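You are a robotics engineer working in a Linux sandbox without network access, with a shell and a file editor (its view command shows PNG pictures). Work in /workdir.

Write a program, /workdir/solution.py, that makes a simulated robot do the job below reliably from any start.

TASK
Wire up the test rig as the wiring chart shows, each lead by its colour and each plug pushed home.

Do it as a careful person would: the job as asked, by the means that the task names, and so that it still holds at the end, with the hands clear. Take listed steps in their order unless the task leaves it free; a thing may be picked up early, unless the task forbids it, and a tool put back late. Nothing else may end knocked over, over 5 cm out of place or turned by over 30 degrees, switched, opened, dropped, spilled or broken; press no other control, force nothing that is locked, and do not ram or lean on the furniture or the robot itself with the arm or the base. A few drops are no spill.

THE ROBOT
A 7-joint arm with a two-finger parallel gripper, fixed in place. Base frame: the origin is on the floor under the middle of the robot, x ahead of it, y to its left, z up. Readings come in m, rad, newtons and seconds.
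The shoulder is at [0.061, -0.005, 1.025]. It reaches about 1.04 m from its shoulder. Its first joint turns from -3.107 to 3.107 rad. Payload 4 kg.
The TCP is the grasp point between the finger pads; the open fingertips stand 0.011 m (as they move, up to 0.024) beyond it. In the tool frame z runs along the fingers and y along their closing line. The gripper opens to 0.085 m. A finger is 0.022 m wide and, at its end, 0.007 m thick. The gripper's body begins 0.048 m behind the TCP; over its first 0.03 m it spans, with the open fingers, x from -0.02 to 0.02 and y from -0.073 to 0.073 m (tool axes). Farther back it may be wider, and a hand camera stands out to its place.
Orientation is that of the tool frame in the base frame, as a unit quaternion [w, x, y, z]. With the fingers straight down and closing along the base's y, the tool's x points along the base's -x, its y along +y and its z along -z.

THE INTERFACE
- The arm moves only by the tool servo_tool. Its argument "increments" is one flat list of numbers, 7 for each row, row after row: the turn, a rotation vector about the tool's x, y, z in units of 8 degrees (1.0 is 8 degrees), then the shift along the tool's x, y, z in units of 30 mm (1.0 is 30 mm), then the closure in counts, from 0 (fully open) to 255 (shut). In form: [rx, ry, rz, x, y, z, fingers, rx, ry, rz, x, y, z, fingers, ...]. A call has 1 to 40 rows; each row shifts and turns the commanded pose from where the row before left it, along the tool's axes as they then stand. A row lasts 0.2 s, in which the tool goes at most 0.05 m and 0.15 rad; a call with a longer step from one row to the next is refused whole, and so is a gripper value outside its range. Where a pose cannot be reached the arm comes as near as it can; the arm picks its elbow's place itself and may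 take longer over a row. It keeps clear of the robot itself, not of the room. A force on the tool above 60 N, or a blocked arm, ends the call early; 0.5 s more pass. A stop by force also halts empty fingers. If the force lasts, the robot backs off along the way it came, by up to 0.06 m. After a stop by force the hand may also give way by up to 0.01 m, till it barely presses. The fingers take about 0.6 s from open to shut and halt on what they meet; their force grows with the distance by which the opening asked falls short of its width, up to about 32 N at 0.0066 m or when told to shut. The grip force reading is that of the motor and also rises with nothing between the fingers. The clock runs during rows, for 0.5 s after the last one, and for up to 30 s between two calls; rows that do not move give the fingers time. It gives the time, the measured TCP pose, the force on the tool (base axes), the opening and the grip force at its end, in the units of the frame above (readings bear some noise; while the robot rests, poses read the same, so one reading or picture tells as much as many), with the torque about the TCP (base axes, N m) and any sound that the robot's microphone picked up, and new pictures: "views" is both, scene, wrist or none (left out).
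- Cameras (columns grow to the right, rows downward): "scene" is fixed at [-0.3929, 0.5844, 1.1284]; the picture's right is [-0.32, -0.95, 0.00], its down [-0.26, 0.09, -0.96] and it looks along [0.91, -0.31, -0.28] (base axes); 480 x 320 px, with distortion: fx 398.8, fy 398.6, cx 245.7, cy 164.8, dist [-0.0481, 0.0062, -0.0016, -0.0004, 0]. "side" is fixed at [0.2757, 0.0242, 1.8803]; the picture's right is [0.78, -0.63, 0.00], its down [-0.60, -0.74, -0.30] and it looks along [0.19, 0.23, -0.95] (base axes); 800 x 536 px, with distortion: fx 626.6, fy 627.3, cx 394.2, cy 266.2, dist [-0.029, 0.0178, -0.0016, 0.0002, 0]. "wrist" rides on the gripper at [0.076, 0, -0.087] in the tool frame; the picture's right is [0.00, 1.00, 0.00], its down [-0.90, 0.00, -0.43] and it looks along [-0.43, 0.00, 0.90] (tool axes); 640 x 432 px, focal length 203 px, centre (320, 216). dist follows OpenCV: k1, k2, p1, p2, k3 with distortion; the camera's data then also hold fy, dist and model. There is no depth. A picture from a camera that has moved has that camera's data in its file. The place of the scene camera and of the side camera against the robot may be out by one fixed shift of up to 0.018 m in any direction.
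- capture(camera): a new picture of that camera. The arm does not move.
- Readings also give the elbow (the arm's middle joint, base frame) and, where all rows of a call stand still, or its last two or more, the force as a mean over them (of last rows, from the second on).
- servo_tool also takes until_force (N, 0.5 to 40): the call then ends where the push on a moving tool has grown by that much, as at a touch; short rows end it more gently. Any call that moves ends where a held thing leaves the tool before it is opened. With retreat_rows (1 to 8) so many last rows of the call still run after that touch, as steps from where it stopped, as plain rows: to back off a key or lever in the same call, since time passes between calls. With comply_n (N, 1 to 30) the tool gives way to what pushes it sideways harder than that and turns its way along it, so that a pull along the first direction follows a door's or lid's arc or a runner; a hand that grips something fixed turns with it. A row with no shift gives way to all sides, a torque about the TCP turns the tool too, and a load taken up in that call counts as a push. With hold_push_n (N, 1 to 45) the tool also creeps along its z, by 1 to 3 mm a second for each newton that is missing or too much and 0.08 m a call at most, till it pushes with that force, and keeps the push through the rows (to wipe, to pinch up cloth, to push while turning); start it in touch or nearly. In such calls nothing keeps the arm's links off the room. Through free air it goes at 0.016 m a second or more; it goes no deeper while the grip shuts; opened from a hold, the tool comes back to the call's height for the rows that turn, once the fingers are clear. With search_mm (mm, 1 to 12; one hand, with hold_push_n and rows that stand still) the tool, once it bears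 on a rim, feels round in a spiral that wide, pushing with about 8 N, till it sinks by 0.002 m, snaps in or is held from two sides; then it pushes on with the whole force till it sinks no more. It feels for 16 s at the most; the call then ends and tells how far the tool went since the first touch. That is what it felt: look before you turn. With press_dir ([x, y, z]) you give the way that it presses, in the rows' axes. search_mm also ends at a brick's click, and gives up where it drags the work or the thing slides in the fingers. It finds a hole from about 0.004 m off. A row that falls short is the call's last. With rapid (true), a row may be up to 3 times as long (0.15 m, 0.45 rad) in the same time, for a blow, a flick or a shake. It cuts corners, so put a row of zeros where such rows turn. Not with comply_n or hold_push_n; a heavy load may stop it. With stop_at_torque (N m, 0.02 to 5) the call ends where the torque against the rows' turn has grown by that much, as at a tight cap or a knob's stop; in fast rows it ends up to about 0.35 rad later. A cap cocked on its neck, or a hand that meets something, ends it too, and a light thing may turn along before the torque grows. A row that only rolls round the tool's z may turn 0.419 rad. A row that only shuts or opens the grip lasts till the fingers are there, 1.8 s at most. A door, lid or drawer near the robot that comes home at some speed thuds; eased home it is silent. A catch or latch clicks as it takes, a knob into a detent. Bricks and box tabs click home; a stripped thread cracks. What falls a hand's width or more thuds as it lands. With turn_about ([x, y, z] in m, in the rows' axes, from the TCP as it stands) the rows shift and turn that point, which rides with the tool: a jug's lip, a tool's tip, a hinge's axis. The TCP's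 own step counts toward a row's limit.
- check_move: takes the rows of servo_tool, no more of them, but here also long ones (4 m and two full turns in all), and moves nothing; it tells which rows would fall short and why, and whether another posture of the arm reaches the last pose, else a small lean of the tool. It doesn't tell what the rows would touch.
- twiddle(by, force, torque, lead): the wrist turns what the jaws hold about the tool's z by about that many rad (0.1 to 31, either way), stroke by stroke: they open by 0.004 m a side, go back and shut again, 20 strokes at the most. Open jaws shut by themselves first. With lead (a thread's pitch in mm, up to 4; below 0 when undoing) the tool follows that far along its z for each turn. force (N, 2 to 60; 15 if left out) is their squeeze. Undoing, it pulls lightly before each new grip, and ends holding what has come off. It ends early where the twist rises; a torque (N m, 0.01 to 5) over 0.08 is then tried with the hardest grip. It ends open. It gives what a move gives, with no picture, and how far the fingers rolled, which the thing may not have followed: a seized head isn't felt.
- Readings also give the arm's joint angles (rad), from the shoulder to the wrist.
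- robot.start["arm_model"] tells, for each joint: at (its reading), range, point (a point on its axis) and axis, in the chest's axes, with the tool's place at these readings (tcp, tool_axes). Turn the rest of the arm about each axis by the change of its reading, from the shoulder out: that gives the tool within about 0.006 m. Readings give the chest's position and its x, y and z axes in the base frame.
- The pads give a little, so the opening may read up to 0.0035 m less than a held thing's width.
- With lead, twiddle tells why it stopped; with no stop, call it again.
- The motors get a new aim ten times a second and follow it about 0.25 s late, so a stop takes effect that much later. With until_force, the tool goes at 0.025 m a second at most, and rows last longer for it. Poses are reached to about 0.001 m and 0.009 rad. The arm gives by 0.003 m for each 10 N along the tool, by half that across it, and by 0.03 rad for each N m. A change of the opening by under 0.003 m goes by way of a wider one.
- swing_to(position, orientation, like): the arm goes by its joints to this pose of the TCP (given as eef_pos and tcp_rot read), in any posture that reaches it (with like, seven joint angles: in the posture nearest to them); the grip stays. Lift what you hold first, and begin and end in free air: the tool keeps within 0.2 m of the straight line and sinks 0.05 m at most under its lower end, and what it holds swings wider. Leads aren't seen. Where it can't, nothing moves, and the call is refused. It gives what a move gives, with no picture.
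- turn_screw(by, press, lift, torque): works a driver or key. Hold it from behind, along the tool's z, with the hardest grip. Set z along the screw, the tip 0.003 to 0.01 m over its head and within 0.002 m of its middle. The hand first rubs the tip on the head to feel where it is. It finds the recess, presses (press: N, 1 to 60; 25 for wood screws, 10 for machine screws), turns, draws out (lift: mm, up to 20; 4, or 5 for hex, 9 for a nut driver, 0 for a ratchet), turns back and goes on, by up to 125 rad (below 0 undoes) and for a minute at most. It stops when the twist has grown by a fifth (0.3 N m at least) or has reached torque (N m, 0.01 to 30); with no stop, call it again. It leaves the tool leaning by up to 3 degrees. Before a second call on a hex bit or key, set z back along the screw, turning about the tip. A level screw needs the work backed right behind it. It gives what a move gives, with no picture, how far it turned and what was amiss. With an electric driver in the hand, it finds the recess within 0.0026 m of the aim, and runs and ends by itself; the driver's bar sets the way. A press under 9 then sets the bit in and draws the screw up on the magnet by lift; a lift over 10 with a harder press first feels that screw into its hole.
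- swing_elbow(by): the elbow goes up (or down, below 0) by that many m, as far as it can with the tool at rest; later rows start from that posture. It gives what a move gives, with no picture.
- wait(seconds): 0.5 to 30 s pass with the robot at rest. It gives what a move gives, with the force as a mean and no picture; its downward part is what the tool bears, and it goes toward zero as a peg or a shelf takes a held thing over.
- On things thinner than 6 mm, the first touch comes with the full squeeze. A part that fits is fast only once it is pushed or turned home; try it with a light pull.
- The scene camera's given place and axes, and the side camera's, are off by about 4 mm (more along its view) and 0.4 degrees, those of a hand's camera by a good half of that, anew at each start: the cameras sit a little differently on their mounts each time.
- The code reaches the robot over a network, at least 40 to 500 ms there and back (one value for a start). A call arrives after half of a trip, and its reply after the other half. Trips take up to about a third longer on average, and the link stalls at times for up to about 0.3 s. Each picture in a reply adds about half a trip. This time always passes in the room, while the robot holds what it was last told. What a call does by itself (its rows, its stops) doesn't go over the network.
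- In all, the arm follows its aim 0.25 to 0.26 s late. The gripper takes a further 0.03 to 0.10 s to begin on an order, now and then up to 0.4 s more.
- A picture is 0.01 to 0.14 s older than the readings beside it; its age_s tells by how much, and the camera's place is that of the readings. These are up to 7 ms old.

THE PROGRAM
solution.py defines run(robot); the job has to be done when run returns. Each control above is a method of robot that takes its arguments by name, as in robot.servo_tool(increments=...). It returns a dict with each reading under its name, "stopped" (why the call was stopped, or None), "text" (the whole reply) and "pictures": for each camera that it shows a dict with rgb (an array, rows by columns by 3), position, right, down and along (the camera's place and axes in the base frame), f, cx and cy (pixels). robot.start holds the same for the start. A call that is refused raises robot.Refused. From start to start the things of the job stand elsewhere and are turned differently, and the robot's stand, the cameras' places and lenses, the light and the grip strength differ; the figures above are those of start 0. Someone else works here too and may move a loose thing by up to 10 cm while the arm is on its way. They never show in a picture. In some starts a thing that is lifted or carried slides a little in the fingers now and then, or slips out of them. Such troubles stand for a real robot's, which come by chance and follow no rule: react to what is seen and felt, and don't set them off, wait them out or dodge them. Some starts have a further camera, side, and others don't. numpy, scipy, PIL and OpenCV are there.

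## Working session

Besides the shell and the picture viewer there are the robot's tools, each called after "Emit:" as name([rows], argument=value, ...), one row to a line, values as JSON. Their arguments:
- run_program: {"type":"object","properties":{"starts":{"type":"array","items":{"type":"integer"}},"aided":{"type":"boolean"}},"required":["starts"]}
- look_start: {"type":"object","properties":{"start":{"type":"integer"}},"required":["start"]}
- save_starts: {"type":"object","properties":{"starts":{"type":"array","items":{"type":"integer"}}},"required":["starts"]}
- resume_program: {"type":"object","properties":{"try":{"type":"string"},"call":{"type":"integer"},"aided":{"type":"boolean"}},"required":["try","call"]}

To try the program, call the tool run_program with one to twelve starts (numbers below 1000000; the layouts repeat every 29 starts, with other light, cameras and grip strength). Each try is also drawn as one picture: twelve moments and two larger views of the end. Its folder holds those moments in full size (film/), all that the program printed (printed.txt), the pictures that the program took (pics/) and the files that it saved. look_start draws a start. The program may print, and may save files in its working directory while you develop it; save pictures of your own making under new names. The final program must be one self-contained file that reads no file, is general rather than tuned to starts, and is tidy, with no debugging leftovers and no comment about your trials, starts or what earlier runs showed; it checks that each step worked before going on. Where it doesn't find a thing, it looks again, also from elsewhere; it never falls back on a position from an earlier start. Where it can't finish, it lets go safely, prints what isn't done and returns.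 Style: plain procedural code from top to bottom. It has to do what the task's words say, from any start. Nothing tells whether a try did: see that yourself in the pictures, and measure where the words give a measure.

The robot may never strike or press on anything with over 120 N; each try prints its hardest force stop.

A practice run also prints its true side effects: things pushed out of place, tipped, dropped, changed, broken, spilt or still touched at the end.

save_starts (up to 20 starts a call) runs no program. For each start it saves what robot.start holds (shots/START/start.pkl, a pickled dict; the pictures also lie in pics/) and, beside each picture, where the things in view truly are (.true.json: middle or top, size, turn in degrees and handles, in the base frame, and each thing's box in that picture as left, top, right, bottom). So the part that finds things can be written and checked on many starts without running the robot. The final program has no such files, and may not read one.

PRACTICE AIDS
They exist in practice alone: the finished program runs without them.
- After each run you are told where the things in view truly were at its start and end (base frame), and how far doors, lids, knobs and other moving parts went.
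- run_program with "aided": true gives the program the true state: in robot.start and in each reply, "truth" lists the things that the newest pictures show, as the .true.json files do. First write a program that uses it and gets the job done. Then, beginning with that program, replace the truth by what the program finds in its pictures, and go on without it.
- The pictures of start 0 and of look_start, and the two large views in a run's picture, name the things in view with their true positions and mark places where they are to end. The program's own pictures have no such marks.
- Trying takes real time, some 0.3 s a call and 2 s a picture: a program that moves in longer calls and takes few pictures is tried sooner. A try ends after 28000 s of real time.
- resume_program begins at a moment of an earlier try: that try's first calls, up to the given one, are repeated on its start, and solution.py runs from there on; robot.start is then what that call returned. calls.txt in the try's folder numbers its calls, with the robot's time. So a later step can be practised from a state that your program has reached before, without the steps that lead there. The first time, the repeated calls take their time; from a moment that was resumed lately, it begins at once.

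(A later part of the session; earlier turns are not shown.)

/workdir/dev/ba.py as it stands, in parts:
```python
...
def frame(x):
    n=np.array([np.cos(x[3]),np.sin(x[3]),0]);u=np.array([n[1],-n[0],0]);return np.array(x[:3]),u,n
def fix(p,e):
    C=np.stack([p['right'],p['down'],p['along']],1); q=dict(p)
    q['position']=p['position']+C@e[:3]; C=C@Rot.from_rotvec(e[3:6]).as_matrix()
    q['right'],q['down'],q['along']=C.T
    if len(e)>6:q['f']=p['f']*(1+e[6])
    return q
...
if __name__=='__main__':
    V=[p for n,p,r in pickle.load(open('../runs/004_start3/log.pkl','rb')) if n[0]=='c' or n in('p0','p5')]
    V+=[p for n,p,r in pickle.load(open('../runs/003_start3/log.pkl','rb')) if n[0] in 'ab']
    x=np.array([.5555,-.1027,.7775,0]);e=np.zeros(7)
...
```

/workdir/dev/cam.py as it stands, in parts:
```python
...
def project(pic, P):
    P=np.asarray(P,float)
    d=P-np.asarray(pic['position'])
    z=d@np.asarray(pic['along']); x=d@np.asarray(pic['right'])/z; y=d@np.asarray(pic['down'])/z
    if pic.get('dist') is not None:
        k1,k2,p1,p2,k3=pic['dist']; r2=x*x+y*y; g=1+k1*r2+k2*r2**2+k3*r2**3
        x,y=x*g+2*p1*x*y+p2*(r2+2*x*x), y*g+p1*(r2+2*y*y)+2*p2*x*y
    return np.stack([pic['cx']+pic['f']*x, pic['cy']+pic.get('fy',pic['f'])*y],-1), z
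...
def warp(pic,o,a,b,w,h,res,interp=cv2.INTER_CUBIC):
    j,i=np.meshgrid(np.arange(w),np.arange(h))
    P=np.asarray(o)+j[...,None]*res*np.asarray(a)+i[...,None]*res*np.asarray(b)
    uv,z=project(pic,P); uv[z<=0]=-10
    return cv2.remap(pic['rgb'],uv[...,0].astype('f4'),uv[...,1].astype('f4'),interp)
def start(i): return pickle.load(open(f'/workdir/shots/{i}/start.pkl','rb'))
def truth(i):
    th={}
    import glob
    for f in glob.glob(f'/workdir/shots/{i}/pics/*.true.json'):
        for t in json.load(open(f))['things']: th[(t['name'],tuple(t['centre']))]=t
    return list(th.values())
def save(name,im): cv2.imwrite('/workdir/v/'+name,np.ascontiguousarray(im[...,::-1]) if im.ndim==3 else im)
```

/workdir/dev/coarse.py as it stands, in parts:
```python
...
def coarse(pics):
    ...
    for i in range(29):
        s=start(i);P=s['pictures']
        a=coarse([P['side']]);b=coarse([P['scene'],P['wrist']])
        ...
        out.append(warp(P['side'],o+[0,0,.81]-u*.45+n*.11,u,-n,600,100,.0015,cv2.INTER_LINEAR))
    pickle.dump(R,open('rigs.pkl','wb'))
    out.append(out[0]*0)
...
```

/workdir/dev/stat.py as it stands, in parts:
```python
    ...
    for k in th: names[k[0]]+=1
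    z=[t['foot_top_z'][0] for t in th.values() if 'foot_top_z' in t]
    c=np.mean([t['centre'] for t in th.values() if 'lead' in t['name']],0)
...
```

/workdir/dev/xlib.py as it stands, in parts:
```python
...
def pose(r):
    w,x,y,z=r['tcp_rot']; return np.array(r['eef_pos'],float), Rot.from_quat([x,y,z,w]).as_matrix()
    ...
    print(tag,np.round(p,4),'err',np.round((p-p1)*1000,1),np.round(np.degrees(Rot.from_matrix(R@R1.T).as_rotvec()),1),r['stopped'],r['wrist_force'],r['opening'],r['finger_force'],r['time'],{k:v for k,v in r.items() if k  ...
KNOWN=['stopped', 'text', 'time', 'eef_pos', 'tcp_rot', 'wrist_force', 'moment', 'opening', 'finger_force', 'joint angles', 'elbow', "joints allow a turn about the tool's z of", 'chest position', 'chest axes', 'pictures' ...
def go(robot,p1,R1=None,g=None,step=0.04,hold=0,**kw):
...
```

```bash
cd /workdir/dev; grep -v '^  ' ../runs/005_start3/printed.txt | head -22 | cut -c1-170
```

```text
go [ 0.5118 -0.0521  0.8027] err [ 1.   0.4 -0.1] [-0.2 -0.3 -0. ] None [-0.5, 0.2, -0.7] 0.0141 32.8 52.4 {'mean force': [0.29, 0.13, -0.64]}
wait [ 0.5117 -0.0521  0.8027] err [ 0.9  0.4 -0.1] [-0.2 -0.3 -0. ] None [0.3, 1.4, -0.5] 0.0141 33.1 53.4 {'mean force': [-0.01, -0.32, -0.18]}
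wait [ 0.5117 -0.0521  0.8027] err [ 0.9  0.4 -0.1] [-0.2 -0.3 -0. ] None [0.6, -0.1, 0.3] 0.0141 32.6 54.5 {'mean force': [-0.03, 0.09, 0.03]}
settle [ 0.5104 -0.0525  0.8039] err [-0.4  0.   1.1] [ 0.5  0.  -0. ] None [-0.2, -0.2, -1.7] 0.0141 32.8 55.7 {'mean force': [-0.02, 0.33, -0.36]}
settle [ 0.5105 -0.0526  0.8027] err [-0.3 -0.1 -0.1] [-0.1  0.  -0.1] None [0.0, 0.7, 0.2] 0.0141 33.0 56.8 {'mean force': [0.41, 0.11, -0.13]}
settle [ 0.5112 -0.0529  0.8029] err [ 0.4 -0.4  0.1] [0.  0.  0.4] None [0.7, 0.1, -0.3] 0.0141 33.0 58.0 {'mean force': [0.26, 0.14, -0.42]}
settle [ 0.5105 -0.0524  0.8028] err [-0.3  0.1  0. ] [ 0.   0.2 -0.1] None [0.3, -0.2, 0.3] 0.0141 32.8 59.2 {'mean force': [0.24, 0.08, 0.06]}
settle [ 0.5111 -0.0529  0.8031] err [ 0.3 -0.4  0.3] [-0.2 -0.3 -0.2] None [0.1, 0.7, -0.1] 0.0141 33.0 60.4 {'mean force': [0.06, -0.01, 0.02]}
go [ 0.5112 -0.0529  0.8031] err [-0.6 -0.4  0.3] [-0.2 -0.3 -0.2] None [0.0, 0.4, 1.2] 0.0141 32.7 61.6 {'mean force': [-0.28, -0.01, 0.16]}
go [ 0.5121 -0.0529  0.8029] err [-0.7 -0.4  0.1] [-0.2 -0.3 -0.2] None [0.0, 0.0, -0.9] 0.0141 32.6 62.8 {'mean force': [0.0, -0.16, 0.05]}
go [ 0.5133 -0.0535  0.8028] err [-0.5 -1.   0. ] [-0.2 -0.3 -0.2] None [0.6, -0.1, -1.0] 0.0141 32.9 64.0 {'mean force': [-0.01, -0.09, -0.13]}
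go [ 0.5144 -0.0525  0.8028] err [-0.4  0.   0. ] [-0.2 -0.3 -0.2] None [0.1, -0.6, -0.2] 0.0141 32.3 65.1 {'mean force': [0.23, -0.22, -0.35]}
go [ 0.5155 -0.0531  0.8039] err [-0.3 -0.6  1.1] [-0.2 -0.3 -0.2] None [0.5, -0.1, 0.5] 0.0141 33.0 66.3 {'mean force': [0.14, -0.07, -0.28]}
go [ 0.5158 -0.0519  0.8036] err [-1.   0.6  0.8] [-0.2 -0.3 -0.2] None [0.4, -0.4, -0.4] 0.0141 33.0 67.5 {'mean force': [-0.05, 0.12, -0.33]}
go [ 0.5168 -0.0527  0.8037] err [-1.  -0.2  0.9] [-0.2 -0.3 -0.2] None [-0.3, 0.6, -0.9] 0.0141 32.7 68.6 {'mean force': [0.03, 0.22, 0.17]}
go [ 0.5175 -0.0518  0.8033] err [-1.3  0.7  0.5] [-0.2 -0.1 -0. ] None [-1.4, 1.4, -2.3] 0.0141 33.1 69.8 {'mean force': [-0.4, 0.79, -2.03]}
go [ 0.5183 -0.0519  0.8034] err [-1.5  0.6  0.6] [-0.2 -0.1 -0. ] None [-1.7, 0.9, -1.8] 0.0141 32.7 71.0 {'mean force': [-1.61, 1.23, -2.38]}
go [ 0.5187 -0.0519  0.8034] err [-2.1  0.6  0.6] [-0.2 -0.1 -0. ] None [-2.6, 2.3, -2.6] 0.0141 33.3 72.2 {'mean force': [-1.83, 1.23, -2.57]}
go [ 0.5197 -0.0518  0.8033] err [-2.1  0.7  0.5] [-0.1 -0.2 -0. ] None [-3.3, 1.9, -0.6] 0.0141 32.8 73.4 {'mean force': [-3.35, 2.29, -0.54]}
go [ 0.5205 -0.052   0.8029] err [-2.3  0.5  0.1] [-0.1 -0.2 -0. ] None [-4.0, 1.4, -0.5] 0.0141 32.7 74.5 {'mean force': [-4.57, 1.79, 0.1]}
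go [ 0.5208 -0.052   0.803 ] err [-3.   0.5  0.2] [-0.1 -0.1 -0. ] None [-6.0, 2.0, 0.8] 0.0141 32.5 75.7 {'mean force': [-4.94, 1.83, 0.24]}
go [ 0.5212 -0.052   0.8032] err [-3.6  0.5  0.4] [-0.1 -0.1 -0. ] None [-6.4, 2.7, 1.7] 0.0141 32.6 76.9 {'mean force': [-6.49, 2.58, 0.36]}
```

```bash
cd /workdir
cd dev; cat > m2.py <<'E'
from ba import *
e=np.array([-.21,2.76,-2.57,-1.16,2.68,-.59])/1000
D={n:fix(p,e) for n,p,r in pickle.load(open('../runs/004_start3/log.pkl','rb'))}
D.update({n:fix(p,e) for n,p,r in pickle.load(open('../runs/003_start3/log.pkl','rb'))})
out=[]
for n,c,yaw,z in [('c3',(.366,-.169),98,.747),('c3',(.363,-.088),-98,.747),('p1',(.332,.048),-92,.746),('b4',(.449,.004),-105,.747),('c2',(.332,.048),-92,.746),('c9',(.332,.048),-92,.746),('c2',(.449,.004),-105,.747),('c9',(.280,-.104),92,.747),('c4',(.289,-.425),-88,.747)]:
    d=np.array([np.cos(np.radians(yaw)),np.sin(np.radians(yaw)),0]);s=np.array([d[1],-d[0],0])
    im=warp(D[n],np.array([*c,z])-d*.04-s*.015,d,s,560,240,.000125).copy()
    for k in range(-35,31,5): cv2.line(im,(320+k*8,225),(320+k*8,240),(0,255,0)); cv2.putText(im,str(k),(310+k*8,222),0,.35,(0,255,0))
    for k in range(-10,11,5): cv2.line(im,(0,120+k*8),(10,120+k*8),(0,255,0))
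    out.append(im)
save('a.png',np.vstack([np.hstack(out[k:k+3]) for k in (0,3,6)]))
R=pickle.load(open('rigs.pkl','rb'))
from coarse import coarse
for i in range(29):
    P=start(i)['pictures'];a=coarse(list(P.values())) if i in(10,13,20,24) else (0,*R[i])
    yaw=np.radians(45*round(np.degrees(a[3])/45));o,u,n=frame([a[1],a[2],0,yaw])
    print(i,' '.join('%s(%d,%d,%d)'%(t['name'][:3],(t['centre']-o)@u*1000,(t['centre']-o)@n*1000,(t['yaw']+90-np.degrees(yaw)+180)%360-180)+('' if t['tilt']==90 and t['foot_top_z'][1]<.7545 else '*%d/%d'%(t['tilt'],t['foot_top_z'][1]*1000-740)) for t in truth(i) if 'plug' in t['name'] and ((t['centre']-o)@n>-.085 or t['tilt']!=90 or t['foot_top_z'][1]>.7545)))
E
python3 m2.py
```

```text
0 red(71,-62,-87) ora(-436,10,65) ora(-140,-100,-115)*88/15
1 ora(-258,-58,92) ora(58,-44,-88) yel(285,-46,-81)
2 yel(-10,-68,91) yel(310,-65,-89)
3 ora(-400,-41,75)
4 red(40,-71,-71) ora(-47,-55,-68)
5 ora(-451,-48,91) ora(-134,-43,-89) yel(357,-211,-95)*88/15
6 ora(-443,2,73)
7 
8 red(-321,-147,83)*89/15 ora(-366,-52,84)
9 ora(-67,-60,-83) yel(45,-70,71)
10 ora(67,-29,-76) yel(312,-46,-77)
11 red(-451,-79,97) red(-135,-42,-83)
12 ora(-268,-76,94) ora(48,-52,-86) blu(253,-78,-73)
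13 ora(-60,-51,-73)
14 
15 ora(-355,-45,89) ora(-38,-49,-91)
16 ora(-251,-61,93) ora(66,-45,-87)
17 red(-338,-74,91) red(-21,-67,-89)
18 ora(-116,-64,-78)
19 red(-360,-72,54) ora(-76,-81,-85)
20 red(-270,-47,85) red(45,-72,-95)
21 red(-132,-63,-74) ora(-301,-49,92) ora(15,-39,-88)
22 red(-265,-62,86) ora(-104,-83,-76)
23 red(-330,-57,89)*89/15 red(-13,-74,-92) ora(-104,-39,-80)
24 red(-453,-83,76) ora(-379,-55,86) ora(-62,-76,-94)
25 
26 ora(-53,-68,-83) bla(-68,-229,-80)*88/13 blu(281,-55,-57)*88/15
27 ora(5,-52,-70)
28 red(-473,-79,74)
```

View /workdir/v/a.png

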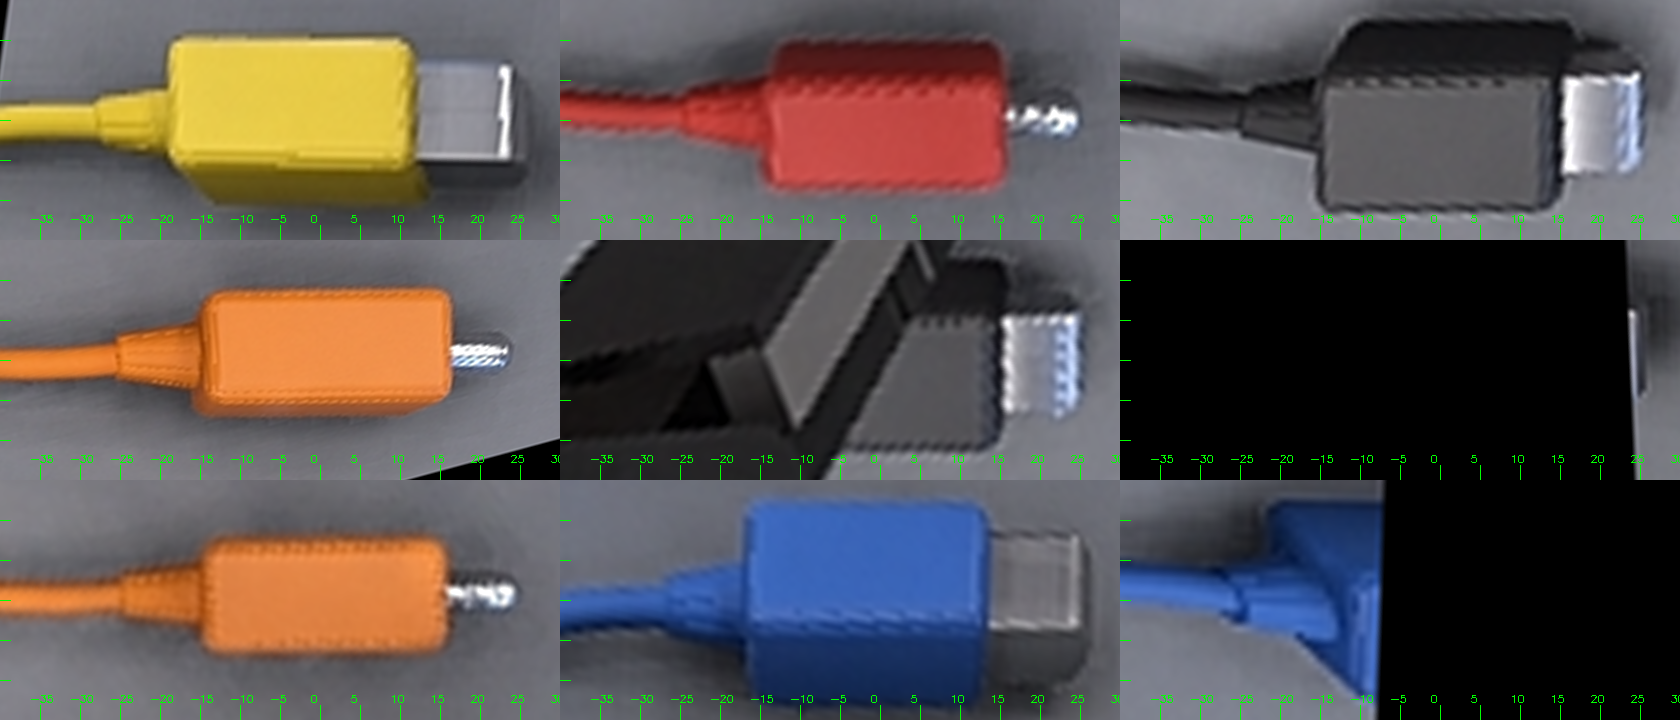

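```bash
cd /workdir
cd dev; cat > m3.py <<'E'
from cam import *
from xlib import *
C=[];C2=[]
for i in range(40):
    s=start(i);P,R=pose(s);p=s['pictures']['scene'];d=P-p['position'];dist=np.linalg.norm(d)
    uv,z=project(p,P+[0,0,.2])
    if uv[1]>0 and 30<uv[0]<450: C.append((abs(d@R[:,0])/dist,dist/p['f'],i))
C.sort();print(C[:6])
out=[]
for _,_,i in C[:4]:
    s=start(i);P,R=pose(s);p=s['pictures']['scene']
    im=warp(p,P-R[:,0]*.13-R[:,2]*.24,R[:,0],R[:,2],433,470,.0006).copy()
    im=(255*(im/255.)**.6).astype('u1')
    for k in range(-120,121,20): x=int((k+130)/.6);cv2.line(im,(x,455),(x,470),(0,255,0)); cv2.putText(im,str(k),(x-12,450),0,.3,(0,255,0))
    for k in range(-240,21,20): x=int((k+240)/.6);cv2.line(im,(0,x),(10,x),(0,255,0)); cv2.putText(im,str(k),(12,x+3),0,.3,(0,255,0))
    cv2.circle(im,(int(206/.6),int(153/.6)),3,(255,0,0),-1);cv2.circle(im,(int(130/.6),int(240/.6)),3,(255,0,0),-1)
    out.append(im)
save('a.png',np.hstack(out))
E
python3 m3.py
```

```text
[(np.float64(0.14399918700761632), np.float64(0.003675353464568637), 6), (np.float64(0.2746228046776066), np.float64(0.002567779651586349), 30), (np.float64(0.28825846772132513), np.float64(0.0032684027171373323), 4), (np.float64(0.35237610270204633), np.float64(0.0034156194429922834), 37), (np.float64(0.4819783118489392), np.float64(0.0022184865880078785), 27), (np.float64(0.5773096356205665), np.float64(0.003213121224646102), 35)]
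```

View /workdir/v/a.png

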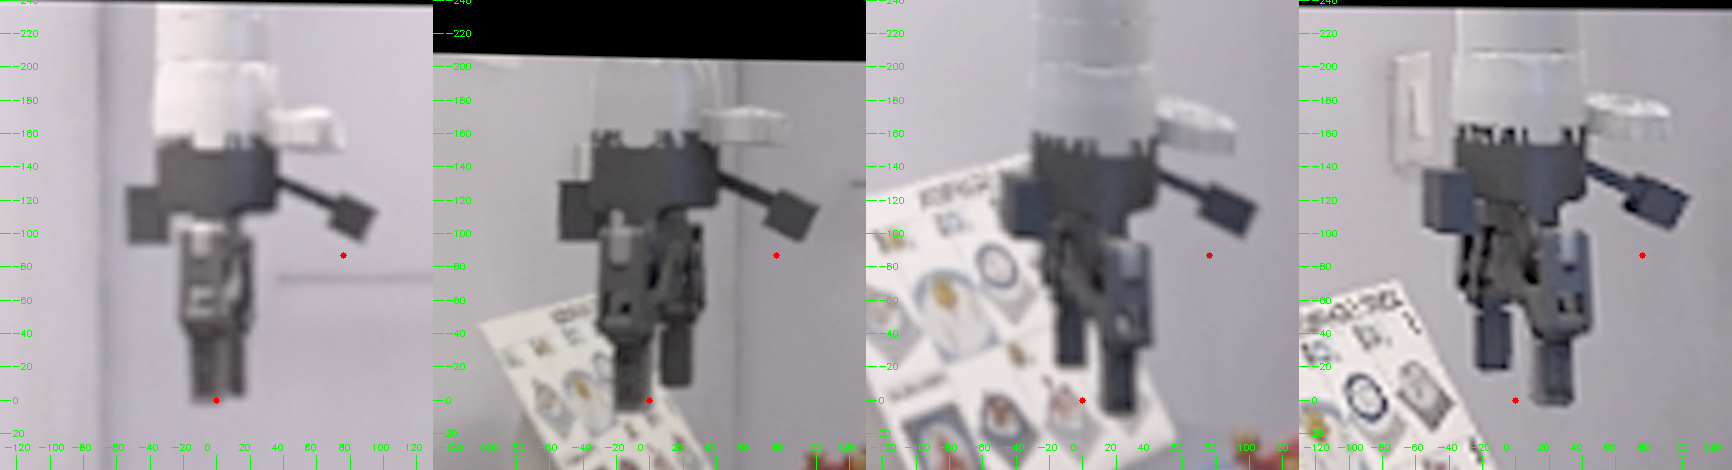

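```bash
cd /workdir
cd dev; cat > m4.py <<'E'
from cam import *
import collections
np.set_printoptions(precision=2,suppress=True,linewidth=150)
A=collections.defaultdict(list);TB=[]
for i in range(40):
    s=start(i);T=truth(i)
    for cam in ('wrist',):
        p=s['pictures'][cam];im=p['rgb'].astype(float)
        c=np.mean([t['centre'] for t in T if 'lead' in t['name']],0)
        P=c+np.random.randn(3000,3)*[.07,.07,0];uv,z=project(p,P);ok=(uv[:,0]>0)&(uv[:,0]<639)&(uv[:,1]>0)&(uv[:,1]<238)
        if ok.sum()<300:continue
        tb=np.median(im[uv[ok,1].astype(int),uv[ok,0].astype(int)],0);TB.append(tb)
        for t in T:
            if 'plug' in t['name']:
                uv,z=project(p,np.array(t['centre'])+[0,0,.006])
                if 3<uv[0]<636 and 3<uv[1]<238:
                    u,v=np.round(uv-.5).astype(int);A[t['name']].append(np.median(im[v-1:v+2,u-1:u+2].reshape(-1,3),0)/tb)
TB=np.array(TB);print(len(TB),TB.min(0),TB.max(0),np.percentile(TB/TB.mean(1,keepdims=True),[0,50,100],axis=0))
for k,v in A.items():
    v=np.array(v);h=np.degrees(np.arctan2(np.sqrt(3)*(v[:,1]-v[:,2]),2*v[:,0]-v[:,1]-v[:,2]));sat=(v.max(1)-v.min(1))/v.max(1)
    print(k,len(v),np.median(v,0),'hue',np.percentile(h,[0,10,50,90,100]),'sat',np.percentile(sat,[0,10,50,100]),'val',np.percentile(v.max(1),[0,10,50,90,100]))
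D={n:p['rgb'].astype(float) for n,p,r in pickle.load(open('../runs/004_start3/log.pkl','rb'))}
im=D['c3'];tb=np.median(im[60:200,220:270].reshape(-1,3),0);print(tb)
for n,(u,v) in dict(purple=(310,135),purplecable=(285,50),board=(178,150),boardside=(190,170),yellow=(425,65),yellowside=(411,70),blue=(523,160),blueside=(505,165),red=(415,185),orange=(309,285)).items():
    q=im[v,u]/tb;print(n,q,np.degrees(np.arctan2(np.sqrt(3)*(q[1]-q[2]),2*q[0]-q[1]-q[2])).round(),((q.max()-q.min())/q.max()).round(2))
E
python3 m4.py
```

```text
39 [116. 117. 125.] [196. 187. 194.] [[0.87 0.95 0.99]
 [0.98 0.97 1.04]
 [1.03 0.99 1.14]]
red plug 62 [1.6  0.66 0.58] hue [2.74 3.14 3.81 4.49 5.43] sat [0.5  0.56 0.64 0.74] val [1.2  1.43 1.6  1.72 1.79]
orange plug 54 [1.75 1.12 0.59] hue [24.67 26.03 28.28 35.22 41.55] sat [0.45 0.52 0.66 0.77] val [1.3  1.45 1.75 1.91 2.05]
black plug 56 [0.64 0.62 0.6 ] hue [-159.23   14.26   30.12   44.12   60.99] sat [0.01 0.03 0.05 0.08] val [0.45 0.54 0.64 0.7  0.77]
yellow plug 48 [1.75 1.62 0.63] hue [49.16 50.51 53.   60.6  66.04] sat [0.39 0.48 0.64 0.73] val [1.36 1.5  1.75 1.89 1.93]
blue plug 53 [0.66 0.95 1.47] hue [-144.82 -142.54 -141.01 -139.7  -138.98] sat [0.43 0.49 0.55 0.63] val [1.31 1.36 1.47 1.52 1.56]
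[118. 120. 128.]
purple [1.09 0.74 1.29] -81.0 0.42
purplecable [0.97 0.88 0.99] -72.0 0.12
board [0.62 0.5  0.35] 34.0 0.43
boardside [0.7  0.69 0.69] 15.0 0.02
yellow [1.96 1.68 0.55] 49.0 0.72
yellowside [0.81 0.68 0.16] 49.0 0.8
blue [0.56 0.94 1.6 ] -141.0 0.65
blueside [0.19 0.38 0.7 ] -140.0 0.72
red [1.67 0.62 0.55] 4.0 0.67
orange [2.08 1.23 0.59] 25.0 0.71
```

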